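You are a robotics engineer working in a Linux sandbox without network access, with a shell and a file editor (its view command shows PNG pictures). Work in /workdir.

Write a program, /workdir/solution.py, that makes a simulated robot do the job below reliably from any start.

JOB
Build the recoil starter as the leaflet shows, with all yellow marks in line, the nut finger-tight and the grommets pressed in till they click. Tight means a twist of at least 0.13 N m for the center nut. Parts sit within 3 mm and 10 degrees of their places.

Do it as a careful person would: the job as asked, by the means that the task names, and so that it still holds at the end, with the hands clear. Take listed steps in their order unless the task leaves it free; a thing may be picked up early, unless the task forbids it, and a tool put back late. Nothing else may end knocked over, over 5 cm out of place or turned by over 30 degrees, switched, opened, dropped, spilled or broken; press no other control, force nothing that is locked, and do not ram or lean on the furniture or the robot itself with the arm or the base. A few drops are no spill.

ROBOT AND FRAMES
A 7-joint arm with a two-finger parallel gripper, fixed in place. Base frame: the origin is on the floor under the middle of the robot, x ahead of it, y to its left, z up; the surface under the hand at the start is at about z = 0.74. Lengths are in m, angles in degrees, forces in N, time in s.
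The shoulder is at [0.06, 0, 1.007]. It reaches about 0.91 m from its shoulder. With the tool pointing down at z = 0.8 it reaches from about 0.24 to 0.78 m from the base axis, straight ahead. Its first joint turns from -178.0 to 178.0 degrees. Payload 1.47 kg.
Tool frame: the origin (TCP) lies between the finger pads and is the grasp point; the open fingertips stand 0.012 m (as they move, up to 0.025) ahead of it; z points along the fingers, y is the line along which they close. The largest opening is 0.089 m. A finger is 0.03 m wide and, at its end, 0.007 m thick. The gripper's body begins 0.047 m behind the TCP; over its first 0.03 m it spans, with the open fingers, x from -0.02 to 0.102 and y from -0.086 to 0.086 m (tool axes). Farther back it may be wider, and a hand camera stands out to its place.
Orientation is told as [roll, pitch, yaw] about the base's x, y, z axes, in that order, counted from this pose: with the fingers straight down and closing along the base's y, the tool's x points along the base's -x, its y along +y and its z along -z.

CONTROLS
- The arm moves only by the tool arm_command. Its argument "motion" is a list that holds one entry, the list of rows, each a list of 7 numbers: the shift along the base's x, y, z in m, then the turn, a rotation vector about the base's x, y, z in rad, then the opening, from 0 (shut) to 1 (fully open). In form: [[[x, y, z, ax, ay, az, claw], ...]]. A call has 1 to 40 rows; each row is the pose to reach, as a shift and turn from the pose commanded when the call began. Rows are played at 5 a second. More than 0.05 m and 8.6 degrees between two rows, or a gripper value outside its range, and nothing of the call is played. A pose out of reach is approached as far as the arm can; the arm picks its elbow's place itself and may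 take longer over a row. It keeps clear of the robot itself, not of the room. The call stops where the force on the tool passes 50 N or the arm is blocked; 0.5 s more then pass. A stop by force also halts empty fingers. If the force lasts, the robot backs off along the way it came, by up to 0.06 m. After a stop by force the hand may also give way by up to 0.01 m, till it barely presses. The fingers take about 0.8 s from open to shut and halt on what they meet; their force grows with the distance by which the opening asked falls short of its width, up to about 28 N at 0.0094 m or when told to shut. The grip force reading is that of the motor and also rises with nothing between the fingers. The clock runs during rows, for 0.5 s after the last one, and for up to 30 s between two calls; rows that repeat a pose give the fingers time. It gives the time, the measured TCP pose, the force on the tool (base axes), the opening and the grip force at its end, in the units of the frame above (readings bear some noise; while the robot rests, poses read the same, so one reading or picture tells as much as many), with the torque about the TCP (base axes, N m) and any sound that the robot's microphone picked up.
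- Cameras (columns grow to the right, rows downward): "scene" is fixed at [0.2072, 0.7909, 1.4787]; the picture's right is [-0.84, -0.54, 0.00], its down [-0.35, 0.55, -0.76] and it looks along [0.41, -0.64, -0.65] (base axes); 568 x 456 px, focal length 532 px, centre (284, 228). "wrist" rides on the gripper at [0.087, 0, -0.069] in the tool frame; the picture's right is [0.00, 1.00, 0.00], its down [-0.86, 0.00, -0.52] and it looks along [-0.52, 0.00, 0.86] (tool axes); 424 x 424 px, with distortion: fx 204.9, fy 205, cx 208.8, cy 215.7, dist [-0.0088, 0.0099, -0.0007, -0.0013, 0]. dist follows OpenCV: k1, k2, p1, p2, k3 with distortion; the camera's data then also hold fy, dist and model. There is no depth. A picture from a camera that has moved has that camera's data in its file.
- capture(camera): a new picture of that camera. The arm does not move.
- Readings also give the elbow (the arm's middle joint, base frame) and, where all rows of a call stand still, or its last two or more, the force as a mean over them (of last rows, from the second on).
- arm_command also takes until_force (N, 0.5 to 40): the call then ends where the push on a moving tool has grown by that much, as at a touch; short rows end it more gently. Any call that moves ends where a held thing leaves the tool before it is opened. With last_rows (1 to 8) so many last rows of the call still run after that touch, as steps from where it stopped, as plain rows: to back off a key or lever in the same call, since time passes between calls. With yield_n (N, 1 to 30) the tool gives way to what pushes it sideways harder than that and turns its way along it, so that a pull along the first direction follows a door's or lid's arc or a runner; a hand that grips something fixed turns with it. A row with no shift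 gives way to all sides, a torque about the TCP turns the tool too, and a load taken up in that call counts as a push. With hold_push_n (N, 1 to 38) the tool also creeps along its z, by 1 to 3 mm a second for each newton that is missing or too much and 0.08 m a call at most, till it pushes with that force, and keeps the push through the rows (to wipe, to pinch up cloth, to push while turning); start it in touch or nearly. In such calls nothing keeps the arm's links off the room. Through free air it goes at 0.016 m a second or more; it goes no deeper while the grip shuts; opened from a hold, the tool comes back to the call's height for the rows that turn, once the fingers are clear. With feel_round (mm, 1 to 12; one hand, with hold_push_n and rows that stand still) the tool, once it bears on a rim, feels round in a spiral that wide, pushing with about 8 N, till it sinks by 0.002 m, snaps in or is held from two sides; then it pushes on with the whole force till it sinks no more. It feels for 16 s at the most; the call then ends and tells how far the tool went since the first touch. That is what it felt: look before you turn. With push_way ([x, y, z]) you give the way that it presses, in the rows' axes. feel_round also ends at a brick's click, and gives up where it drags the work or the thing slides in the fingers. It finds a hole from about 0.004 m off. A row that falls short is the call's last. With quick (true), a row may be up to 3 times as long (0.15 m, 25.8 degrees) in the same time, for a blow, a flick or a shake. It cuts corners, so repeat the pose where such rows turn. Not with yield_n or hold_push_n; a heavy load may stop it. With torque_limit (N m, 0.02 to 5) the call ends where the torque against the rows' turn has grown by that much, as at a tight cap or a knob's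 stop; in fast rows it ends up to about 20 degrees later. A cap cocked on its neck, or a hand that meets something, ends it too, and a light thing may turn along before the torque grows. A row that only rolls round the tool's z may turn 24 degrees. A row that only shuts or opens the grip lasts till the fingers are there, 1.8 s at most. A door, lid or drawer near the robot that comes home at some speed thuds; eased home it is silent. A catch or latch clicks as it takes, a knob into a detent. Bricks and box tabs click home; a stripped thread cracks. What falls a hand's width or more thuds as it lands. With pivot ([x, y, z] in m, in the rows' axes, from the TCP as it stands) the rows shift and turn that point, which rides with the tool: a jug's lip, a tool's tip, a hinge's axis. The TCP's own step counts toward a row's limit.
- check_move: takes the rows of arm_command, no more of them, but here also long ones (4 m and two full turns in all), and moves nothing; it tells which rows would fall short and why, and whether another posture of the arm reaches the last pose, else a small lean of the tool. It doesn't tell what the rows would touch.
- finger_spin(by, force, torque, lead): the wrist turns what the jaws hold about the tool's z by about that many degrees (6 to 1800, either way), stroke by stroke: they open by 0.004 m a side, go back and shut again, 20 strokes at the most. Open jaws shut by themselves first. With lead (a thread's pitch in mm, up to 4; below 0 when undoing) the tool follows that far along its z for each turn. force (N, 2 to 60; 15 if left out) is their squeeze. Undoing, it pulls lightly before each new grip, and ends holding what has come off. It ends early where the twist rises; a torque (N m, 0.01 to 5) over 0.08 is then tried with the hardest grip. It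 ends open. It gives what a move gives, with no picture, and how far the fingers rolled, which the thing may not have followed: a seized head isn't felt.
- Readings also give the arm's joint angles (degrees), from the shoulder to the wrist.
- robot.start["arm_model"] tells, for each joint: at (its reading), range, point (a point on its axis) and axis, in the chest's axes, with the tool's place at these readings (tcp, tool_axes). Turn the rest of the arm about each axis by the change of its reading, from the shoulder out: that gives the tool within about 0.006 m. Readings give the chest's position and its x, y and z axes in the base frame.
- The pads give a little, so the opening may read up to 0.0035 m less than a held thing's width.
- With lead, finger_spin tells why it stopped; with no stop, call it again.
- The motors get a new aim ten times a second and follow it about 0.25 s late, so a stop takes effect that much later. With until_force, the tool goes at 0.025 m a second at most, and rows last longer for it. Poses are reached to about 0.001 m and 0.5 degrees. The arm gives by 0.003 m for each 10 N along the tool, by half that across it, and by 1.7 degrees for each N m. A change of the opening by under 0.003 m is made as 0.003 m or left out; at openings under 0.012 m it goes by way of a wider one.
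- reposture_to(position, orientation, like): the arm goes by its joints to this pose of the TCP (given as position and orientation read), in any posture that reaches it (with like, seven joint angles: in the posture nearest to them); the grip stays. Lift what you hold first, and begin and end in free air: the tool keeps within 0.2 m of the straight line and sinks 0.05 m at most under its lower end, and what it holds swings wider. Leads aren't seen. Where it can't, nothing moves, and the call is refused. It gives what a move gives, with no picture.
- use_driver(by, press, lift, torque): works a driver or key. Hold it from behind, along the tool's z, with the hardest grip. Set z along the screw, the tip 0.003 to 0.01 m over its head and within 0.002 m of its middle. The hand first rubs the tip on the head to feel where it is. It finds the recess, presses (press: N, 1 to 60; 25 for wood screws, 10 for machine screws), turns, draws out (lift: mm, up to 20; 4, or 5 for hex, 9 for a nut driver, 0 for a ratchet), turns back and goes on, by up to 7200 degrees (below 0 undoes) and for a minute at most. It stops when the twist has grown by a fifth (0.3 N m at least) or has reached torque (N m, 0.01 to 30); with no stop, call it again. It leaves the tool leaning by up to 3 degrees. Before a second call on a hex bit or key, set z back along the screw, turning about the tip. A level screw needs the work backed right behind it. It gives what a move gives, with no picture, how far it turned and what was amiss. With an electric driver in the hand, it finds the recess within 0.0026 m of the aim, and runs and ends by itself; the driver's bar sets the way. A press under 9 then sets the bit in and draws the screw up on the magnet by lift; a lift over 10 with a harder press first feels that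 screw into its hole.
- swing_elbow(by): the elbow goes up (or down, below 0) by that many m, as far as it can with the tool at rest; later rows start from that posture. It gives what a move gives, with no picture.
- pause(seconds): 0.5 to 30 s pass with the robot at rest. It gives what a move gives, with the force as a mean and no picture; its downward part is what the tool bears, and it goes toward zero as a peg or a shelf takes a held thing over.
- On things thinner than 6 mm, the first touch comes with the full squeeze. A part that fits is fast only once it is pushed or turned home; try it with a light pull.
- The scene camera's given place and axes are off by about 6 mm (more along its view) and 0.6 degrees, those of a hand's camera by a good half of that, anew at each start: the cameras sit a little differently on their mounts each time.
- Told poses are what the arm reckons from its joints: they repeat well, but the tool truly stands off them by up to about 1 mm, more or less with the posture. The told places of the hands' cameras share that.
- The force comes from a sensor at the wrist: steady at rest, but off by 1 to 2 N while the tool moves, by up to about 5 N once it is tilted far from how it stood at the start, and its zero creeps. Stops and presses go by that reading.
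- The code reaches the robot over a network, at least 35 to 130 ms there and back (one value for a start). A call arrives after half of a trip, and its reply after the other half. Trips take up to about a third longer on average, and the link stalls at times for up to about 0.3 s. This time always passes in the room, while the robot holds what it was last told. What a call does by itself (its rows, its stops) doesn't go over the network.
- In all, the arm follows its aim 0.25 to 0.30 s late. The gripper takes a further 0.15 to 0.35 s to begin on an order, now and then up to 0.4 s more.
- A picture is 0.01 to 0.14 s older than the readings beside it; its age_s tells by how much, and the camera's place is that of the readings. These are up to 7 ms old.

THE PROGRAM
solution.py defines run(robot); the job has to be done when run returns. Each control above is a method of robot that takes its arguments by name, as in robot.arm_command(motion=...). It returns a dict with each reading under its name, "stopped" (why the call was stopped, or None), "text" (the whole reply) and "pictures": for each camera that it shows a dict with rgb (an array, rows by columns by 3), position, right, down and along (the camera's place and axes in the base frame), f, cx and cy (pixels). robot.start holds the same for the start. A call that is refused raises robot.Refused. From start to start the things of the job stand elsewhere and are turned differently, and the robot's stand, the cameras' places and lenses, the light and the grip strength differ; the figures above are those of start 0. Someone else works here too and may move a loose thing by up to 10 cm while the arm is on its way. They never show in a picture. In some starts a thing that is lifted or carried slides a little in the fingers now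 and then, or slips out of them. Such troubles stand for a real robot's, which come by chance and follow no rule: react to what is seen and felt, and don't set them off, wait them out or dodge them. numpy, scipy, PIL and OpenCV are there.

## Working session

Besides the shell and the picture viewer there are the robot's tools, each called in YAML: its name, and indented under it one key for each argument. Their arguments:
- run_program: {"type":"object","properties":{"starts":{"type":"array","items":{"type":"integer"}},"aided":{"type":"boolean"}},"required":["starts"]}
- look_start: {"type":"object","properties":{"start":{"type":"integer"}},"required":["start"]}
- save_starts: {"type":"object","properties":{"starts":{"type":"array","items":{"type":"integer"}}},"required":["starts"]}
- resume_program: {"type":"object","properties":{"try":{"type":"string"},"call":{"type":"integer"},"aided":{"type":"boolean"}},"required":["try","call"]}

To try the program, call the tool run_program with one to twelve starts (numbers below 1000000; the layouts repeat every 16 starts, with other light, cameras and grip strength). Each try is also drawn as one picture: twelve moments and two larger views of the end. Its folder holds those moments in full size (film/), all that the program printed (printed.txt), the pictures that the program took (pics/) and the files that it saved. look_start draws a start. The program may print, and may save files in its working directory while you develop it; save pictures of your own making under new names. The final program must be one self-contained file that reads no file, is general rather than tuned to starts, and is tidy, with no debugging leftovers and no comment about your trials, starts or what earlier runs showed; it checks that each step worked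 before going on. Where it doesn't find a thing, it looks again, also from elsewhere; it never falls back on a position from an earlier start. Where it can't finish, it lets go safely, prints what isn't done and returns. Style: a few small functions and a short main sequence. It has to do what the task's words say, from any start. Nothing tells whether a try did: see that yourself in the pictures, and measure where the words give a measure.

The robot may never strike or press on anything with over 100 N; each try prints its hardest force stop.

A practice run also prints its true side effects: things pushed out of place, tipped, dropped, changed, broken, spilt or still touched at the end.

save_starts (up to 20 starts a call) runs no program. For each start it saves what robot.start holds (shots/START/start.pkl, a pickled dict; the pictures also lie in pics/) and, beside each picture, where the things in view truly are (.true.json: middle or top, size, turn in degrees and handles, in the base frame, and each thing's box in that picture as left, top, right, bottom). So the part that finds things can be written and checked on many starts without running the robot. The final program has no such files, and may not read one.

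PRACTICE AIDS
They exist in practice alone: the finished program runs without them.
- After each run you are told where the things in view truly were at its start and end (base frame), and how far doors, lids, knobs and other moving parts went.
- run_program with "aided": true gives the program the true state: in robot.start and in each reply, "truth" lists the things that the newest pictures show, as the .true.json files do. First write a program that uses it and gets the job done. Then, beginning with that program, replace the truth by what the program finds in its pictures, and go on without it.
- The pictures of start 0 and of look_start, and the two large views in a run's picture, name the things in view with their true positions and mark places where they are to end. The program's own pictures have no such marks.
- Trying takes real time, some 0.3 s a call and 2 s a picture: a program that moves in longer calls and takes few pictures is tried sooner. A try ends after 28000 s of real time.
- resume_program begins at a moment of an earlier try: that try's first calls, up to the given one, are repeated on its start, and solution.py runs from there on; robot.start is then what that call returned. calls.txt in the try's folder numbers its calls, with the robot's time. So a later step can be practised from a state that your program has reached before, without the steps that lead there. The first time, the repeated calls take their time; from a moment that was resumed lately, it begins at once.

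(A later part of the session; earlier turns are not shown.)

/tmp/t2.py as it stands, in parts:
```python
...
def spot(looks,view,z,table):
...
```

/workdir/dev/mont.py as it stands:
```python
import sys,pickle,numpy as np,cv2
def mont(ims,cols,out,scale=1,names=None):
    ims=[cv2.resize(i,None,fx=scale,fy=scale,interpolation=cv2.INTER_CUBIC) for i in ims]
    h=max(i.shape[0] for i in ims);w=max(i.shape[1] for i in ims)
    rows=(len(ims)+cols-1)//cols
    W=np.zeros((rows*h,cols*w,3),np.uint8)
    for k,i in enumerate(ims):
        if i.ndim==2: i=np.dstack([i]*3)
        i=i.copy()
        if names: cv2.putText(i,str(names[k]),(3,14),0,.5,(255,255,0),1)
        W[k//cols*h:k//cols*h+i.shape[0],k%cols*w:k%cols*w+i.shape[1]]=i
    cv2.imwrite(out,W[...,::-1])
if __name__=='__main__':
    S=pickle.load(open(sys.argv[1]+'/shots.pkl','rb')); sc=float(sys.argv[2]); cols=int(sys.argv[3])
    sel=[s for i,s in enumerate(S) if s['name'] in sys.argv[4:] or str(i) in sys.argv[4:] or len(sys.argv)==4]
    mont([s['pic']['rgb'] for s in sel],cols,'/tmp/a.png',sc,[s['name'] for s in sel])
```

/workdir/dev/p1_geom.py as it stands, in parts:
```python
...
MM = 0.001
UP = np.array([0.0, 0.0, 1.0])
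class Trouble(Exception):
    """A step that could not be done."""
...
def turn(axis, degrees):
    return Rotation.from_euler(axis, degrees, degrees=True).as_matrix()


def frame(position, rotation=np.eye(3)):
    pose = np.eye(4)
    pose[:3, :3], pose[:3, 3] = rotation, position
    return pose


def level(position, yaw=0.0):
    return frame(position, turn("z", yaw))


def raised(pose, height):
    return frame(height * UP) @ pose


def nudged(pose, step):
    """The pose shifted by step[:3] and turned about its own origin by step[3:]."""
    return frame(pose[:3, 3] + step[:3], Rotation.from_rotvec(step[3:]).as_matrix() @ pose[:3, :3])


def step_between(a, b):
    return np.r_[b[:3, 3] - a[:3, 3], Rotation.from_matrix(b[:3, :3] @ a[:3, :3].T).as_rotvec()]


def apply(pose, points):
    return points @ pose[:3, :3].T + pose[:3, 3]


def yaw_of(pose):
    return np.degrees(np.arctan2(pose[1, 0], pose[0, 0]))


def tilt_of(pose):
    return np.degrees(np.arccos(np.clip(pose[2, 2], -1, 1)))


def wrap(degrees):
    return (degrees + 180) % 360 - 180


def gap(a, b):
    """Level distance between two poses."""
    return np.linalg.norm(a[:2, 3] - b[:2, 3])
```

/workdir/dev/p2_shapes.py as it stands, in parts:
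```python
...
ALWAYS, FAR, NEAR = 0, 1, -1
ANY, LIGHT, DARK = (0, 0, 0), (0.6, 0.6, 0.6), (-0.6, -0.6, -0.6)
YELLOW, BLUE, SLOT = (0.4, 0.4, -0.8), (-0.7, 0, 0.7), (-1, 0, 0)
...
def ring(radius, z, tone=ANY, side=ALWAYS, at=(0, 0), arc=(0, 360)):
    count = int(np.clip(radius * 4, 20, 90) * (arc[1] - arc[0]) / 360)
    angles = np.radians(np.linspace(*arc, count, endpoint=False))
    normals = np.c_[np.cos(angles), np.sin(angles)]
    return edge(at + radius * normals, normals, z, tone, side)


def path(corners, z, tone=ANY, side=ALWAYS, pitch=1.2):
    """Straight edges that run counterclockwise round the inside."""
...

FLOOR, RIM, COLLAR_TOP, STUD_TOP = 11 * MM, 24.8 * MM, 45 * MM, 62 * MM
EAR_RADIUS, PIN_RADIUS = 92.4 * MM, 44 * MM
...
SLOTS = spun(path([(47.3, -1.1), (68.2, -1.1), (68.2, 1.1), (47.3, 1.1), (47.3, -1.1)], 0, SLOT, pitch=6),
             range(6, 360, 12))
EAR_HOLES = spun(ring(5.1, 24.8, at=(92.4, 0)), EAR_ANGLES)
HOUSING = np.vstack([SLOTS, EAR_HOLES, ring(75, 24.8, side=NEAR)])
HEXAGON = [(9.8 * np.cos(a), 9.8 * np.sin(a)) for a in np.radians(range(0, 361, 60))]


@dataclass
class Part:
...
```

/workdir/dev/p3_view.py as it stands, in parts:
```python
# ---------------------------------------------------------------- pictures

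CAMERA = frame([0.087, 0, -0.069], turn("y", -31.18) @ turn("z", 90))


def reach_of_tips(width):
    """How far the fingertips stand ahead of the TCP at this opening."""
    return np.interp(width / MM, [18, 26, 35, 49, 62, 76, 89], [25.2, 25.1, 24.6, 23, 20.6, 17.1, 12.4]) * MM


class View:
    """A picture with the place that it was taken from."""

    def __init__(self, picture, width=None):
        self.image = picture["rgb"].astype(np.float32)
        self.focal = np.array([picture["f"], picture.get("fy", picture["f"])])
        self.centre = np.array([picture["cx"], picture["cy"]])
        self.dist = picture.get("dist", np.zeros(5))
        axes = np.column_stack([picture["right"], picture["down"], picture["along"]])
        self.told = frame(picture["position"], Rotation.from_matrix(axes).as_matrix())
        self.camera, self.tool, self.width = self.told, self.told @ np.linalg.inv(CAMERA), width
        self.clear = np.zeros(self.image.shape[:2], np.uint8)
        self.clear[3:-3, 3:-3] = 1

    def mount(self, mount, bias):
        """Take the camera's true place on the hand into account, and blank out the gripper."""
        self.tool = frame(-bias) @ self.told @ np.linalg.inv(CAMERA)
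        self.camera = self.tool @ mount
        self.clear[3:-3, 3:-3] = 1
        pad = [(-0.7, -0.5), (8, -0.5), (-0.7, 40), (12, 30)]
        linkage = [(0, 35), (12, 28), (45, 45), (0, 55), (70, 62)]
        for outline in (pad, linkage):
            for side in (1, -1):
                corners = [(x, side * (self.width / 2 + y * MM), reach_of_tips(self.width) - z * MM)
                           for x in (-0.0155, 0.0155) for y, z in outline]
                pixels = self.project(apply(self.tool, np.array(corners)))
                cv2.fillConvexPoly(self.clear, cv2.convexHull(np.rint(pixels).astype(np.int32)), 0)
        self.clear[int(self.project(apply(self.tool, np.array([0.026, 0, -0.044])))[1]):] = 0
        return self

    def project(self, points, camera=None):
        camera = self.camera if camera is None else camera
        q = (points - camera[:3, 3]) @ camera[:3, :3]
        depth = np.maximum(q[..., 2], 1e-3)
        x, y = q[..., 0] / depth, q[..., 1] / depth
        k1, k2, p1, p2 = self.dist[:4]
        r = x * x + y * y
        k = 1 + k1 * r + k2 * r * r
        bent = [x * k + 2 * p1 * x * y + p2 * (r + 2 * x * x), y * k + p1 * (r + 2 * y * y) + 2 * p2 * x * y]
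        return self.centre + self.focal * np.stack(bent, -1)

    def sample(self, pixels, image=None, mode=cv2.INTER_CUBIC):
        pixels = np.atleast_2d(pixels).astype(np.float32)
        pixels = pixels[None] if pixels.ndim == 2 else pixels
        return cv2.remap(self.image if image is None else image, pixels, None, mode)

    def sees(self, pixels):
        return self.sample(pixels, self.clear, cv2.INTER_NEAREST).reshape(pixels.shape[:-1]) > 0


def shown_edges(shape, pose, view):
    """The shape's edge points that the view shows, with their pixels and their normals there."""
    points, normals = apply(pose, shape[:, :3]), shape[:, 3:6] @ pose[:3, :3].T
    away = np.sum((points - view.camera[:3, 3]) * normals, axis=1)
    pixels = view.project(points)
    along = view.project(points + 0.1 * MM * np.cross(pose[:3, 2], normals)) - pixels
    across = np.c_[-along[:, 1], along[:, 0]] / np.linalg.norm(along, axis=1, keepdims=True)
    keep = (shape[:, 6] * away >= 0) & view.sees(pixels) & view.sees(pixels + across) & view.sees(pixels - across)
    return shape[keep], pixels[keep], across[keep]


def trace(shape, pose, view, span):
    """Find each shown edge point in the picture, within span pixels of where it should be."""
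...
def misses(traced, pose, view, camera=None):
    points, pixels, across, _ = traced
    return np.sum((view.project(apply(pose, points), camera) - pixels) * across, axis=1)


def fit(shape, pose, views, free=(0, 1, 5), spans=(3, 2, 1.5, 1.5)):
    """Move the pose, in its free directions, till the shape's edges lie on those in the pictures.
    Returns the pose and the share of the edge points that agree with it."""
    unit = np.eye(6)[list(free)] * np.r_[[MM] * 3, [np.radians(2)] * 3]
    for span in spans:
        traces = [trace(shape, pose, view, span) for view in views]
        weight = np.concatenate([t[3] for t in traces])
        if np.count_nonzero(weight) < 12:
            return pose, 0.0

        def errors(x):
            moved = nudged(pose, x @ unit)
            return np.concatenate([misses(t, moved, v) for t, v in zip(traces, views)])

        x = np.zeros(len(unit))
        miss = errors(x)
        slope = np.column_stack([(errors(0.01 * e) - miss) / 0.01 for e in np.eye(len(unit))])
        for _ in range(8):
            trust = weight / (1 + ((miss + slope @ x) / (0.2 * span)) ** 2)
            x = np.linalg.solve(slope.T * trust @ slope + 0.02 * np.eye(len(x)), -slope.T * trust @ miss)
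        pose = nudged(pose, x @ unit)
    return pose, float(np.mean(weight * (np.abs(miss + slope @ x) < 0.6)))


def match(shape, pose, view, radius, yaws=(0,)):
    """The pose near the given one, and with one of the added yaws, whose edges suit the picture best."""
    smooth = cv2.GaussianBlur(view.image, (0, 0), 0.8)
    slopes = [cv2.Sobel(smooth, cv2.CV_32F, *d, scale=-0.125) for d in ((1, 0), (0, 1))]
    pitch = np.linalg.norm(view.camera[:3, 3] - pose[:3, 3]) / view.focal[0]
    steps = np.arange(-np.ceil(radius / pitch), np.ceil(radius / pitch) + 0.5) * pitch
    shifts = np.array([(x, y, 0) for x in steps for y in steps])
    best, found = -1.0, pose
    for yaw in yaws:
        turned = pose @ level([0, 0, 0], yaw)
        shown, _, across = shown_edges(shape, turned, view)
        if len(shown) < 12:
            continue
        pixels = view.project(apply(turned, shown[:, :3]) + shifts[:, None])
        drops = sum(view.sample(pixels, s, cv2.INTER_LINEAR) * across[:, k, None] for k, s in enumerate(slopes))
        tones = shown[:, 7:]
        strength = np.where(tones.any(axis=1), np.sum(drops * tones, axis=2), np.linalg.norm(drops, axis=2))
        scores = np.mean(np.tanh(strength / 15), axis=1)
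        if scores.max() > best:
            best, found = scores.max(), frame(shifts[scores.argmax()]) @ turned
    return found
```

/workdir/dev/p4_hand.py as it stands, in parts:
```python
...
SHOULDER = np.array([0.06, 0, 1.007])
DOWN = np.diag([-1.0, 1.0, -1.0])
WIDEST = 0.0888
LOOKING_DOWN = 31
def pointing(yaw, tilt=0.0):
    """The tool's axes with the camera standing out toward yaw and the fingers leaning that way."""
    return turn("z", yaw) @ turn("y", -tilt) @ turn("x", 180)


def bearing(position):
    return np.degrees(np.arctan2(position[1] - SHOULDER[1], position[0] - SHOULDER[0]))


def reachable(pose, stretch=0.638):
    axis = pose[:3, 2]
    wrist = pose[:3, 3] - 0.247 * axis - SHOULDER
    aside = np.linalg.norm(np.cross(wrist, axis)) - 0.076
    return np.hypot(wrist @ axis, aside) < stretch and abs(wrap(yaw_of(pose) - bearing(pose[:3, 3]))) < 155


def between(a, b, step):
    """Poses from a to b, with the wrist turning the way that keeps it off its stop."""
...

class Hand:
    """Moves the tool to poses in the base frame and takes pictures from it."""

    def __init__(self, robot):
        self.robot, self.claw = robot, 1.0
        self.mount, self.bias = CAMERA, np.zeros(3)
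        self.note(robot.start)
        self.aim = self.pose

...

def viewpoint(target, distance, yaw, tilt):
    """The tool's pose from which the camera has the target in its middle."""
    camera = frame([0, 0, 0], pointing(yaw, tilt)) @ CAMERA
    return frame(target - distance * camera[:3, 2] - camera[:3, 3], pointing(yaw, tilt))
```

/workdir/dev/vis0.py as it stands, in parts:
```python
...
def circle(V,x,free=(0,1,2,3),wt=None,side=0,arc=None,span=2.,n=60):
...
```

```bash
cd /workdir; python3 - <<'E'
s=open('dev/p2_shapes.py').read()
i=s.index('@dataclass')
s=s[:i]+'''# Colours are ranges of brightness, redness and blueness, as logarithms relative to the table top.
RED, AZURE = [(-2, 0.65, -0.45), (1, 3, 0.3)], [(-1.2, -2, 0.3), (1, -0.15, 2)]
GOLD, COPPER = [(-1.6, 0, -2.5), (0.7, 0.42, -0.58)], [(-1.3, 0.4, -1.2), (0.7, 0.85, -0.36)]
BLACK, CHARCOAL = [(-4, -0.3, -0.7), (-0.5, 0.45, 0.3)], [(-4, -0.2, -0.2), (-0.4, 0.15, 0.2)]
WHITE, STEEL = [(0.22, -0.15, -0.2), (2, 0.1, 0.1)], [(-0.1, -0.2, -0.16), (2, 0.12, 0.15)]
SHADE, MARK = [(-4, -3, -3), (-0.55, 3, 3)], [(-0.5, -0.1, -3), (1, 0.4, -0.8)]


@dataclass(eq=False)
class Part:
    name: str
    shape: np.ndarray
    looks: list         # rings seen from above: inner and outer radius, colour, whether it has that colour
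    height: float       # of its top face
    width: float = 0    # where it is held
    tips: float = 0     # height of the fingertips over its foot when it is held
    period: float = 0   # turn after which it looks the same; 0 for round parts


HOUSING = Part(
    "housing", np.vstack([SLOTS, EAR_HOLES, ring(75, 24.8, side=NEAR)]),
    [(12, 74, RED, True), (104, 120, RED, False)], 12 * MM)
CASSETTE = Part(
    "spring cassette", np.vstack([
        ring(28, 11.7, side=FAR), ring(25.4, 12.3, DARK), ring(10.5, 12.3, LIGHT), ring(8.4, 12.3),
        path([(29, -5), (37.5, -5), (37.5, 5), (29, 5)], 8, YELLOW, pitch=0.6)]),
    [(0, 23, CHARCOAL, True), (32, 40, CHARCOAL, False)], 12.3 * MM, 56 * MM, 2.5 * MM, 360)
PULLEY = Part(
    "rope pulley", np.vstack([
        ring(62.6, 13.4, LIGHT), ring(22.7, 24.3), ring(8.4, 24.4, DARK), ring(3.6, 24.4, DARK, at=(15.7, 0)),
        path([(53, -5.4), (61.8, 0), (53, 5.4), (53, -5.4)], 13.4, YELLOW, pitch=0.8)]),
    [(26, 54, WHITE, True), (0, 6, WHITE, False), (68, 76, WHITE, False)], 24.4 * MM, 45.4 * MM, 15.2 * MM, 360)
PAWL = Part(
    "starter pawl", np.vstack([
        path([(5.7, -4.6), (23.3, -4.6), (29.4, -7.8), (28.2, -0.3), (23.1, 4.6), (5.7, 4.6)], 10.1, BLUE),
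        ring(7.3, 10.1, BLUE, arc=(48, 320)), ring(3.15, 10.1, DARK)]),
    [(4, 6.5, AZURE, True), (0, 2, SHADE, True)], 10.1 * MM, 14.6 * MM, 4.5 * MM, 360)
SPRING = Part(
    "friction spring", np.vstack([ring(10.9, 8, DARK, FAR), ring(10.9, 0.8, DARK, NEAR)]),
    [(7.5, 10, BLACK, True), (0, 5.5, BLACK, False), (13, 17, BLACK, False)], 9 * MM, 22 * MM, 1.5 * MM)
RETAINER = Part(
    "pawl retainer", np.vstack([ring(43.9, 1.2), ring(14.5, 9.8), ring(4.3, 9.8, DARK)]),
    [(7, 41, GOLD, True), (47, 54, GOLD, False)], 10 * MM, 29 * MM, 3 * MM)
WASHER = Part(
    "copper washer", np.vstack([ring(11, 1.5, side=FAR), ring(11, 0, side=NEAR), ring(4.3, 1.5)]),
    [(5.5, 9.5, COPPER, True), (0, 2.5, COPPER, False), (13, 17, COPPER, False)], 1.6 * MM, 22 * MM, -1.5 * MM)
NUT = Part(
    "center nut", np.vstack([path(HEXAGON, 11.5), ring(4.3, 11.5, DARK)]),
    [(5.3, 7.5, STEEL, True), (0, 2.7, SHADE, True), (11.5, 15, WHITE, False)], 12 * MM, 17 * MM, 3 * MM, 60)
GROMMET = Part(
    "mounting grommet", np.vstack([
        ring(9.45, 16.7, DARK, FAR), ring(9.45, 8.2, DARK, NEAR), ring(4.3, 18.4, LIGHT), ring(2.55, 18.4, DARK)]),
    [(5.5, 8, BLACK, True), (2.6, 4, STEEL, True), (12, 16, BLACK, False)], 18.4 * MM, 19 * MM, 10 * MM)


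'''
s=s.replace("HOUSING = np.vstack([SLOTS, EAR_HOLES, ring(75, 24.8, side=NEAR)])\n","")
s=s.replace("FLOOR, RIM, COLLAR_TOP, STUD_TOP = 11 * MM, 24.8 * MM, 45 * MM, 62 * MM","FLOOR, RIM, STUD_TOP = 11 * MM, 24.8 * MM, 62 * MM")
open('dev/p2_shapes.py','w').write(s)

s=open('dev/p3_view.py').read()
a=s.index('class View:'); b=s.index('    def project(')
s=s[:a]+'''class View:
    """A picture with the place that it was taken from."""

    def __init__(self, picture):
        self.image = picture["rgb"].astype(np.float32)
        self.focal = np.array([picture["f"], picture.get("fy", picture["f"])])
        self.centre = np.array([picture["cx"], picture["cy"]])
        self.dist = picture.get("dist", np.zeros(5))
        axes = np.column_stack([picture["right"], picture["down"], picture["along"]])
        self.camera = frame(picture["position"], Rotation.from_matrix(axes).as_matrix())
        self.clear = np.pad(np.ones_like(self.image[6:, 6:, 0], np.uint8), 3)

    def mount(self, tool, mount, width):
        """Put the camera at its true place on the tool, and blank out the gripper."""
        self.tool, self.camera, self.width = tool, tool @ mount, width
        self.clear[3:-3, 3:-3] = 1
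        pad = [(-0.7, -0.5), (8, -0.5), (-0.7, 40), (12, 30)]
        linkage = [(0, 35), (12, 28), (45, 45), (0, 55), (70, 62)]
        for outline in (pad, linkage):
            for side in (1, -1):
                corners = [(x, side * (width / 2 + y * MM), reach_of_tips(width) - z * MM)
                           for x in (-0.0155, 0.0155) for y, z in outline]
                pixels = self.project(apply(tool, np.array(corners)))
                cv2.fillConvexPoly(self.clear, cv2.convexHull(np.rint(pixels).astype(np.int32)), 0)
        self.clear[int(self.project(apply(tool, np.array([0.026, 0, -0.044])))[1]):] = 0
        return self

'''+s[b:]
s=s.replace('''reshape(pixels.shape[:-1]) > 0
''','''reshape(pixels.shape[:-1]) > 0

    def tints(self, pixels):
        """Brightness, redness and blueness relative to the table top, which is the commonest grey."""
        colours = self.image[self.clear > 0]
        table = np.median(colours[colours.min(axis=1) >= 0.65 * colours.max(axis=1)], axis=0)
        logs = np.log((self.sample(pixels).clip(0) + 8) / (table + 8))
        return np.dstack([logs.mean(axis=2), logs[..., 0] - logs[..., 1], logs[..., 2] - logs[..., 1]])

    def ground(self, z):
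        """A square grid of points at height z that spans the picture, and the grid's pitch."""
        distance = (z - self.camera[2, 3]) / self.camera[2, 2]
        middle, pitch = self.camera[:3, 3] + distance * self.camera[:3, 2], 0.75 * distance / self.focal[0]
        return middle + square(320 * pitch, pitch).reshape(641, 641, 3), pitch
''')
a=s.index('def match(')
s=s[:a]+'''def match(shape, poses, shifts, view):
    """Among the poses, each with each of the shifts, the one whose edges suit the picture best."""
    smooth = cv2.GaussianBlur(view.image, (0, 0), 0.8)
    slopes = [cv2.Sobel(smooth, cv2.CV_32F, *d, scale=-0.125) for d in ((1, 0), (0, 1))]
    best, found = -1.0, poses[0]
    for pose in poses:
        shown, _, across = shown_edges(shape, pose, view)
        if len(shown) < 12:
            continue
        pixels = view.project(apply(pose, shown[:, :3]) + shifts[:, None])
        drops = sum(view.sample(pixels, s, cv2.INTER_LINEAR) * across[:, k, None] for k, s in enumerate(slopes))
        tones = shown[:, 7:]
        strength = np.where(tones.any(axis=1), np.sum(drops * tones, axis=2), np.linalg.norm(drops, axis=2))
        scores = np.mean(np.tanh(strength / 15), axis=1)
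        if scores.max() > best:
            best, found = scores.max(), frame(shifts[scores.argmax()]) @ pose
    return found


def likeness(tints, colour):
    low, high = np.float32(colour)
    return np.clip(np.minimum(tints - low, high - tints) / np.float32([0.3, 0.1, 0.1]) + 0.5, 0, 1).min(axis=2)


def ring_scores(looks, view, z):
    """How well the colours round each point of a grid at height z suit the looks."""
    grid, pitch = view.ground(z)
    pixels = view.project(grid)
    tints, seen = view.tints(pixels), view.sees(pixels).astype(np.float32)
    scores = np.ones_like(seen)
    for inner, outer, colour, wanted in looks:
        size = int(outer * MM / pitch) + 1
        radius = np.hypot(*np.mgrid[-size:size + 1, -size:size + 1])
        band = np.clip(np.minimum(radius - (inner * MM / pitch or -1), outer * MM / pitch - radius) + 0.5, 0, 1)
        band = np.float32(band / band.sum())
        suits = likeness(tints, colour) if wanted else 1 - likeness(tints, colour)
        scores *= cv2.filter2D(suits * seen, -1, band) / np.maximum(cv2.filter2D(seen, -1, band), 0.7)
    return scores, grid


def spots(part, view, z):
    """Where the picture has the colours of a part that stands at height z, as scores and positions."""
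    scores, grid = ring_scores(part.looks, view, z + part.height)
    found = []
    while scores.max() > 0.35 and len(found) < 7:
        point = grid.reshape(-1, 3)[scores.argmax()]
        found.append((float(scores.max()), point - part.height * UP))
        scores[np.linalg.norm(grid - point, axis=2) < 1.5 * max(part.looks[0][1], 8) * MM] = 0
    return found


'''
open('dev/p3_view.py','w').write(s)

s=open('dev/p1_geom.py').read()
s=s.replace('''def gap(a, b):''','''def turned(pose, yaws):
    return [pose @ level([0, 0, 0], yaw) for yaw in yaws]


def square(radius, pitch=MM):
    """Level shifts that fill a square."""
    steps = np.arange(-round(radius / pitch), round(radius / pitch) + 1) * pitch
    return np.stack(np.meshgrid(steps, steps, 0), axis=-1).reshape(-1, 3)


def gap(a, b):''')
open('dev/p1_geom.py','w').write(s)

s=open('dev/p4_hand.py').read()
a=s.index('class Hand:')
s=s[:a]+'''def viewpoint(target, distance, yaw, tilt):
    """The tool's pose from which the camera has the target in its middle."""
    camera = frame([0, 0, 0], pointing(yaw, tilt)) @ CAMERA
    return frame(target - distance * camera[:3, 2] - camera[:3, 3], pointing(yaw, tilt))


def overhead(target, distance=0.2):
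    """The viewpoint that looks most nearly straight down on the target, or None if it is too far."""
    poses = (viewpoint(target, distance, bearing(target), tilt) for tilt in range(LOOKING_DOWN, 54, 2))
    return next((pose for pose in poses if reachable(pose) and reachable(raised(pose, 0.03))), None)


class Hand:
    """Moves the tool to poses in the base frame and takes pictures from it."""

    def __init__(self, robot):
        self.robot, self.claw, self.mount = robot, 1.0, CAMERA
        self.note(robot.start)

    def note(self, reply):
        self.reply, self.width = reply, reply["grip_width"]
        self.aim = self.pose = frame(reply["position"], turn("xyz", reply["orientation"]) @ DOWN)
        return reply

    def play(self, poses, **options):
        """Pass through the poses. Tells whether the last one was reached."""
        rows = [[*map(float, step_between(self.aim, pose)), self.claw] for pose in poses]
        reply = self.note(self.robot.arm_command(motion=[rows], **options))
        error = step_between(poses[-1], self.pose)
        arrived = not reply["stopped"] and np.linalg.norm(error[:3]) < 2.5 * MM and np.linalg.norm(error[3:]) < 0.03
        if arrived and "hold_push_n" not in options:
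            self.aim = nudged(poses[-1], 0.25 * error)
        return arrived

    def move(self, *goals, step=0.035, **options):
        """Go through the goals in straight lines. Tells whether the last one was reached."""
        poses = [self.aim]
        for goal in goals:
            poses += between(poses[-1], goal, step)
        poses = poses[1:] + [poses[-1]] * 2
        while poses:
            turns = np.cumsum([np.linalg.norm(step_between(a, b)[3:]) for a, b in zip([self.aim] + poses, poses)])
            count = min(40, int(np.sum(turns < 2.9)))
            if not self.play(poses[:count], **options):
                return False
            poses = poses[count:]
        return True

    def go(self, *goals, **options):
        """A move through free air, which has to arrive."""
        if not self.move(*goals, **options):
            raise Trouble(self.reply["stopped"] or "the arm fell short of its goal")

    def travel(self, goal, height, step=0.035):
        """Go up to the height, across, and down to the goal."""
        self.go(*[raised(p, height - p[2, 3]) for p in (self.aim, goal) if p[2, 3] < height - MM], goal, step=step)

    def feel(self, goal, force=5):
        """Go slowly toward the goal till something is touched. Tells whether the way was free."""
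        return self.move(goal, step=0.005, until_force=force)

    def open_to(self, width):
        self.claw = float(np.clip(width / WIDEST, 0, 1))
        self.play([self.aim] * 3)

    def crooked(self):
        angles = self.reply["joint angles"]
        return abs(angles[2]) > 35 or abs(angles[4]) > 60

    def reposture(self, position):
        """Point down at the position with the elbow up and the wrist in the middle of its range."""
        side = bearing(position)
        self.note(self.robot.reposture_to(position=position.tolist(), orientation=[0, 0, wrap(side + 180)],
                                          like=[side, 30, 0, 95, 0, 65, 0]))

    def look(self):
        view = View(self.robot.capture(camera="wrist")["pictures"]["wrist"])
        return view.mount(frame(self.pose[:3, 3], view.camera[:3, :3] @ CAMERA[:3, :3].T), self.mount, self.width)


'''
open('dev/p4_hand.py','w').write(s)
E
cat > dev/p5_find.py <<'E'
# ---------------------------------------------------------------- finding things

TABLE = 0.74
CLEAR = TABLE + FLOOR + STUD_TOP + 0.037    # height of the TCP at which the empty hand passes over everything
HIGH = CLEAR + 0.07


def sweep(hand, side, again=0):
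    """Pictures of the table from above, round the bearing side; from other places each time again."""
    offsets, radius = [((22, 0, -24), 0.56), ((-40, -12, 12, 40), 0.5), ((60, 30, 5, -25, -60), 0.58)][again % 3]
    hand.claw = 1.0
    for offset in offsets:
        point = SHOULDER * [1, 1, 0] + turn("z", side + offset) @ [radius, 0, TABLE]
        hand.travel(viewpoint(point, 0.31, side + offset, LOOKING_DOWN + 3), CLEAR, step=0.045)
        yield hand.look()


def spot_housing(hand):
    """The rough middle of the housing, from the scene camera or else from a search with the hand."""
    def candidates(view):
        return [spot for spot in spots(HOUSING, view, TABLE + FLOOR) if spot[0] > 0.5 and overhead(spot[1]) is not None]

    found = candidates(View(hand.robot.start["pictures"]["scene"]))
    hand.reposture(max(found, key=lambda spot: spot[0])[1] * [1, 1, 0] + HIGH * UP if found else hand.pose[:3, 3])
    if not found:
        found = [spot for again in (0, 2) for view in sweep(hand, 0, again) for spot in candidates(view)]
    if not found:
        raise Trouble("the housing was not found")
    return max(found, key=lambda spot: spot[0])[1]


def sight_housing(view):
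    """The housing's pose in a picture from above, with x toward its yellow marks."""
    found = spots(HOUSING, view, TABLE + FLOOR)
    if not found:
        raise Trouble("the housing was not found from above")
    middle = found[0][1]
    grid, _ = view.ground(middle[2])
    marks = likeness(view.tints(view.project(grid)), MARK) * (np.linalg.norm(grid - middle, axis=2) < 0.088)
    toward = np.tensordot(marks, grid - middle, 2)
    guess = level(middle, np.degrees(np.arctan2(toward[1], toward[0])))
    fits = [fit(HOUSING.shape, match(HOUSING.shape, turned(raised(guess, dz), range(-12, 13, 2)),
                                     square(0.009, 1.5 * MM), view), [view], UPRIGHT)
            for dz in np.arange(-28, 29, 8) * MM]
    return max(fits, key=lambda found: found[1])[0]


def calibrate(hand, middle):
    """Look at the housing from all round, to learn both its pose and the camera's place on the hand."""
    target, side = middle + RIM * UP, bearing(middle)
    hand.go(overhead(target, 0.24))
    view = hand.look()
    housing = sight_housing(view)
    along = view.camera[:3, 2] * (middle[2] - housing[2, 3]) / view.camera[2, 2]
    hand.mount, housing = np.linalg.inv(view.tool) @ frame(along) @ view.camera, frame(along) @ housing
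    views = [view.mount(view.tool, hand.mount, view.width)]
    for yaw, tilt, distance in [(0, 55, 0.2), (-45, 20, 0.19), (-100, 0, 0.18), (0, 0, 0.18), (100, 0, 0.18),
                                (45, 20, 0.19)]:
        hand.go(viewpoint(housing[:3, 3] + RIM * UP, distance, side + yaw, tilt))
        views.append(hand.look())
    fits = [fit(HOUSING.shape, match(HOUSING.shape, turned(housing, (-2, 0, 2)), square(0.012), view), [view], UPRIGHT)
            for view in views]
    traces = [(trace(HOUSING.shape, pose, view, 1.5), view) for view, (pose, share) in zip(views, fits) if share > 0.6]
    if len(traces) < 5:
        raise Trouble("the housing could not be measured")

    def solution(x):
        return hand.mount @ nudged(np.eye(4), x[:6]), nudged(housing, np.r_[x[6:9], 0, 0, x[9]])

    def errors(x):
        mount, pose = solution(x)
        return np.concatenate([misses(t, pose, view, view.tool @ mount) * t[3] for t, view in traces])

    hand.mount, housing = solution(least_squares(errors, np.zeros(10), loss="cauchy", f_scale=0.4, x_scale=MM).x)
    log('cal', [round(f[1], 2) for f in fits], ms(step_between(CAMERA, hand.mount)), ps(housing))
    return housing


def sightings(part, view):
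    """The parts of this kind that a picture from above shows, as scores and poses."""
    found = []
    for score, position in spots(part, view, TABLE + 5 * MM):
        pose = match(part.shape, [level(position)], square(0.007), view)
        if part.period:
            pose = match(part.shape, turned(pose, range(0, part.period, 3)), square(MM), view)
        pose, share = fit(part.shape, pose, [view], UPRIGHT)
        if share > 0.4 and abs(pose[2, 3] - position[2]) < 0.05:
            found.append((score * share, pose))
    return found


def triangulate(part, pose, above, aslant):
    """The part's pose from a picture from above, where it was seen at pose, and from a slanting one."""
    ray = above.camera[:3, 3] - pose[:3, 3]
    shifts = np.concatenate([square(MM) + k * MM * ray / ray[2] for k in range(-20, 21)])
    pose, share = fit(part.shape, match(part.shape, [pose], shifts, aslant), [above, aslant], UPRIGHT)
    leans = [nudged(pose, np.r_[0, 0, 0, turn("z", yaw)[0] * 0.35]) for yaw in range(0, 360, 60)]
    leaning, better = max((fit(part.shape, p, [above, aslant], ANY_WAY) for p in [pose] + leans), key=lambda f: f[1])
    log('  tri', ps(pose), round(share, 2), 'lean', ps(leaning), round(better, 2))
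    if tilt_of(leaning) > 8 and better > share + 0.1:
        pose = leaning
    if min(fit(part.shape, pose, [view], FLAT, (1.5,))[1] for view in (above, aslant)) < 0.4 or pose[2, 3] < TABLE - 4 * MM:
        raise Trouble(f"the {part.name} is not where it was seen")
    return pose


class Bench:
    """What is known of the table: the housing, the parts built into it, and pictures of the rest."""

    def __init__(self, hand):
        self.hand, self.built = hand, []
        self.housing = calibrate(hand, spot_housing(hand))
        self.survey(0)

    def survey(self, again):
        self.straighten()
        self.views, self.visited = list(sweep(self.hand, bearing(self.housing[:3, 3]), again)), []

    def straighten(self):
        """Undo the drift of the arm's posture, high over the housing."""
        if self.hand.crooked():
            position = self.housing[:3, 3] * [1, 1, 0] + HIGH * UP
            self.hand.travel(frame(position, pointing(bearing(position))), CLEAR)
            self.hand.reposture(position)

    def loose(self, part, view):
        """The sightings of this kind of part that are in reach and not built in."""
        return [(score, pose) for score, pose in sightings(part, view) if overhead(pose[:3, 3]) is not None
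                and all(gap(pose, place) > 6 * MM for kind, place in self.built if kind is part)]

    def inspect(self, part, guess):
        """Look down on the guess, and follow the part if it lies aside. Gives its pose and the picture."""
        self.hand.claw = 1.0
        for _ in range(3):
            self.hand.travel(overhead(guess[:3, 3] * [1, 1, 0] + (TABLE + 0.015) * UP), CLEAR, step=0.045)
            view = self.hand.look()
            found = self.loose(part, view)
            log('  seen', part.name, [(round(s, 2), ps(p)) for s, p in found])
            if not found:
                return None
            pose = max(found, key=lambda seen: seen[0] - 2 * gap(seen[1], guess))[1]
            if gap(pose, guess) < 0.03:
                return pose, view
            guess = pose
        return None

    def find(self, part, hint=None):
        """A loose part of this kind, looked for at the hint, then where the surveys show one."""
        found = hint is not None and self.inspect(part, hint)
        for again in range(4):
            if again and not found:
                self.survey(again - 1)
            seen = [] if found else [seen for view in self.views for seen in self.loose(part, view)]
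            for _, guess in sorted(seen, key=lambda seen: -seen[0]):
                if not found and all(gap(guess, place) > 0.025 for kind, place in self.visited if kind is part):
                    found = self.inspect(part, guess)
                    self.visited.append((part, found[0] if found else guess))
            if found:
                return found
        raise Trouble(f"no loose {part.name} was found")


E
python3 - <<'E'
s=open('/workdir/dev/p3_view.py').read()
s=s.replace('def fit(shape, pose, views, free=(0, 1, 5),','def fit(shape, pose, views, free,')
s=s.replace('''@ turn("z", 90))
''','''@ turn("z", 90))
FLAT, UPRIGHT, ANY_WAY = (0, 1, 5), (0, 1, 2, 5), range(6)    # the directions in which a fit may move a pose
''',1)
open('/workdir/dev/p3_view.py','w').write(s)
E
cat > dev/log.py <<'E'
def ps(T): return f'[{T[0,3]*1000:.1f} {T[1,3]*1000:.1f} {T[2,3]*1000:.1f} y{yaw_of(T):.1f} t{tilt_of(T):.1f}]'
def ms(s): return '(' + ' '.join(f'{x:.1f}' for x in np.r_[s[:3]*1000, np.degrees(s[3:])]) + ')'
_LOG = []
def log(*a):
    _LOG.append(f"{len(_REC.log) - 1 if '_REC' in globals() else ''} " + ' '.join(map(str, a)))
    if '_REC' not in globals(): print(_LOG[-1])
E
cat > dev/common.py <<'E'
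import pickle,glob,sys
for f in sorted(glob.glob('/workdir/dev/p[0-9]_*.py'))+['/workdir/dev/log.py']: exec(compile(open(f).read(),f,'exec'))
sys.path.insert(0,'/workdir/dev')
from mont import mont
def overlay(v,shape,pose,half=40,k=6,gain=1.3):
    c=v.project(pose[:3,3]); x0,y0=np.round(c-half).astype(int)
    im=cv2.getRectSubPix(v.image*np.where(v.clear,1,.6)[...,None].astype(np.float32),(2*half,2*half),(x0+half-.5,y0+half-.5))
    im=np.clip(cv2.resize(im,None,fx=k,fy=k,interpolation=cv2.INTER_CUBIC)*gain,0,255).astype(np.uint8)
    if shape is not None:
        t=trace(shape,pose,v,1.5); ok=(t[3]>.3)&(abs(misses(t,pose,v))<.6)
        for q,o in zip((v.project(apply(pose,t[0]))-[x0,y0]+.5)*k,ok): cv2.circle(im,(int(q[0]),int(q[1])),1,(0,255,0) if o else (255,0,255),-1)
    return im
def load(path,mount=None):
    """log and {call number: view}"""
    L=pickle.load(open(path+'/log.pkl','rb')); out={}
    if mount is None: mount=L[0][1].get('mount',CAMERA)
    for i,(n,k,r) in enumerate(L):
        if r.get('position') is not None: w=r['grip_width']; pos=r['position']
        if n=='capture' and k['camera']=='wrist':
            p=r['pictures']['wrist']
            if 'rgb' not in p: p['rgb']=cv2.imdecode(p['png'],1)
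            v=View(p); out[i]=v.mount(frame(pos,v.camera[:3,:3]@CAMERA[:3,:3].T),mount,w)
    return L,out
def things(r):
    T=r['truth']; return T['things'] if isinstance(T,dict) else T
def u8(im): return np.clip(im,0,255).astype(np.uint8)
PARTS=[CASSETTE,PULLEY,PAWL,SPRING,RETAINER,WASHER,NUT,GROMMET]
def true_pose(t):
    part=[p for p in PARTS if p.name==t['name']][0]
    yaw=t['yaw']+(90 if part is PAWL else -90); p=np.array([*t['centre'][:2],t['foot_top_z'][0]])
    if t['tilt']>5: p[2]=t['centre'][2]
    off={CASSETTE.name:-.0045,PAWL.name:-.011}.get(part.name,0)
    return part,level(p+turn('z',yaw)@[off,0,0],yaw)
E
cat > /tmp/t9.py <<'E'
exec(open('/workdir/dev/common.py').read())
import time
from collections import defaultdict
for s in range(16):
    r=pickle.load(open(f'shots/{s}/start.pkl','rb')); print(s,[(round(a,2),b.round(3).tolist(),overhead(b) is not None) for a,b in spots(HOUSING,View(r['pictures']['scene']),.751)])
R=defaultdict(list); F=defaultdict(list)
for s in (19,21,22,25,26,28,29,31):
    L,V=load(f'runs/007_start{s}'); V=list(V.values())
    t0=time.time(); view=V[0]; H=sight_housing(view); print(s,ps(H),round(time.time()-t0,1))
    along = view.camera[:3, 2] * (.751 - H[2, 3]) / view.camera[2, 2]
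    mount= np.linalg.inv(view.tool) @ frame(along) @ view.camera
    T=[true_pose(t) for t in things(L[0][2])]
    for k,v in enumerate(V[:9]):
        v.mount(v.tool,mount,v.width)
        for part in PARTS:
            C=[c for c in sightings(part,v) if overhead(c[1][:3,3]) is not None]
            for q,P in T:
                if q is not part: continue
                off=np.linalg.norm(P[:2,3]-v.camera[:2,3])/(v.camera[2,3]-P[2,3])
                if not v.sees(v.project(apply(P,ring(part.width*600,part.height*1000)[:,:3]))).all(): continue
                c=max([(sc,gap(p,P),abs(p[2,3]-P[2,3]),abs((yaw_of(p)-yaw_of(P)+part.period/2)%part.period-part.period/2) if part.period==360 else 0) for sc,p in C if gap(p,P)<.03] or [(0,0,0,0)])
                R[part.name].append((*c,off,s,k))
            for sc,p in C:
                if min([gap(p,P) for q,P in T if q is part])>.03:
                    dd,nm=min((gap(p,P),q.name) for q,P in T)
                    F[part.name].append((round(sc,2),s,k,nm if dd<.03 else ps(p)))
for n,r in R.items():
    print(n)
    for lo,hi in((0,.2),(.2,.6),(.6,.9),(.9,2)):
        a=[x for x in r if lo<=x[4]<hi]
        if a: print('   true off',lo,len(a),np.percentile([x[0] for x in a],[0,10,50]).round(2),'err',(np.max([x[1:4] for x in a],axis=0)*[1000,1000,1]).round(1),min(a)[5:])
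    print('   false',sorted(F[n],reverse=True)[:5])
E
time python3 /tmp/t9.py
```

```text
0 [(0.92, [0.668, 0.207, 0.751], True)]
1 [(0.93, [0.647, 0.189, 0.751], True)]
2 [(0.94, [0.654, 0.184, 0.751], True)]
3 [(0.92, [0.65, 0.171, 0.751], True)]
4 [(0.94, [0.653, 0.181, 0.751], True)]
5 [(0.9, [0.652, 0.213, 0.751], True)]
6 [(0.93, [0.649, 0.189, 0.751], True)]
7 [(0.95, [0.65, 0.199, 0.751], True)]
8 [(0.91, [0.653, 0.205, 0.751], True)]
9 [(0.95, [0.659, 0.22, 0.751], True)]
10 [(0.93, [0.668, 0.176, 0.751], True)]
11 [(0.94, [0.659, 0.211, 0.751], True)]
12 [(0.91, [0.633, 0.207, 0.751], True)]
13 [(0.93, [0.659, 0.212, 0.751], True)]
14 [(0.94, [0.647, 0.191, 0.751], True)]
15 [(0.94, [0.649, 0.183, 0.751], True)]
19 [639.1 200.7 746.4 y179.8 t0.0] 1.7
21 [640.6 201.8 742.5 y-179.7 t0.0] 1.6
22 [637.2 199.3 752.3 y179.4 t0.0] 1.3
25 [637.5 196.8 751.8 y179.8 t0.0] 1.1
26 [639.2 204.1 748.1 y-179.4 t0.0] 1.1
28 [638.7 200.4 751.8 y-179.9 t0.0] 1.2
29 [640.3 199.4 745.9 y179.6 t0.0] 1.3
31 [641.5 197.6 755.6 y-179.6 t0.0] 1.2
spring cassette
   true off 0 8 [0.78 0.82 0.86] err [3.5 1.1 0.8] (28, 4)
   true off 0.2 11 [0.54 0.57 0.69] err [4.9 4.  2. ] (26, 3)
   true off 0.6 12 [0.44 0.47 0.59] err [10.5 12.2  3.4] (28, 0)
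   false []
rope pulley
   true off 0 6 [0.86 0.87 0.91] err [3.  1.5 0.7] (22, 7)
   true off 0.2 1 [0.91 0.91 0.91] err [0.4 0.1 0.2] (28, 7)
   true off 0.6 11 [0.65 0.72 0.86] err [4.1 3.6 0.7] (25, 8)
   true off 0.9 6 [0.69 0.69 0.76] err [3.  4.4 1. ] (21, 0)
   false []
starter pawl
   true off 0 13 [0.87 0.89 0.94] err [4.  4.6 1.5] (21, 3)
   true off 0.2 55 [0.   0.64 0.88] err [7.8 7.  5.7] (28, 1)
   true off 0.6 21 [0.63 0.72 0.84] err [  7.5   6.6 151. ] (26, 4)
   true off 0.9 6 [0.72 0.73 0.79] err [3.8 2.4 0.9] (28, 3)
   false [(0.24, 29, 5, '[614.9 -136.6 742.9 y-170.1 t0.0]'), (0.24, 19, 4, '[641.7 -20.5 745.2 y170.3 t0.0]'), (0.19, 25, 6, '[666.4 -144.7 749.2 y159.8 t0.0]'), (0.17, 28, 4, '[662.4 -29.7 745.8 y176.7 t0.0]'), (0.16, 29, 5, '[648.8 -38.0 742.6 y151.1 t0.0]')]
copper washer
   true off 0 8 [0.77 0.82 0.98] err [ 4. 10.  0.] (31, 8)
   true off 0.2 7 [0.   0.47 0.85] err [6.3 9.7 0. ] (31, 6)
   true off 0.9 7 [0.64 0.66 0.78] err [19.5 21.3  0. ] (21, 0)
   false [(0.24, 21, 6, '[570.9 182.8 742.0 y0.0 t0.0]'), (0.23, 21, 0, '[558.4 205.4 735.0 y0.0 t0.0]'), (0.21, 26, 0, '[556.7 207.4 737.9 y0.0 t0.0]'), (0.16, 26, 6, '[570.3 184.9 743.0 y0.0 t0.0]')]
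center nut
   true off 0.2 16 [0.29 0.4  0.93] err [5.2 5.6 0. ] (28, 6)
   true off 0.6 10 [0.74 0.87 0.98] err [8.1 7.5 0. ] (21, 0)
   false [(0.23, 29, 0, '[867.8 119.1 741.6 y45.0 t0.0]'), (0.22, 19, 5, 'spring cassette'), (0.21, 19, 6, 'rope pulley'), (0.2, 29, 6, 'rope pulley'), (0.17, 26, 0, '[872.3 121.7 744.5 y-3.9 t0.0]')]
mounting grommet
   true off 0 16 [0.49 0.67 0.94] err [ 5.4 11.7  0. ] (21, 1)
   true off 0.2 35 [0.46 0.59 0.89] err [ 6.2 12.3  0. ] (21, 1)
   true off 0.6 13 [0.32 0.45 0.71] err [9.4 8.9 0. ] (21, 0)
   true off 0.9 4 [0.55 0.56 0.6 ] err [8.1 5.7 0. ] (22, 0)
   false [(0.19, 22, 6, '[657.2 180.1 747.3 y-0.0 t0.0]'), (0.16, 29, 0, 'center nut')]
pawl retainer
   true off 0 9 [0.73 0.73 0.8 ] err [4.1 1.7 0. ] (26, 5)
   true off 0.2 7 [0.69 0.72 0.79] err [5.8 2.6 0. ] (26, 4)
   true off 0.6 10 [0.56 0.65 0.76] err [4.6 2.7 0. ] (21, 4)
   true off 0.9 4 [0.56 0.56 0.6 ] err [4.9 1.8 0. ] (21, 3)
   false []
friction spring
   true off 0.2 8 [0.78 0.84 0.95] err [3.7 5.4 0. ] (22, 8)
   true off 0.6 11 [0.63 0.77 0.88] err [11.5 14.5  0. ] (22, 6)
   false [(0.75, 21, 2, 'mounting grommet'), (0.74, 31, 1, 'mounting grommet'), (0.74, 31, 1, 'mounting grommet'), (0.74, 25, 1, 'mounting grommet'), (0.73, 31, 1, 'mounting grommet')]
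real	3m4.861s
user	3m1.788s
sys	0m8.223s
```

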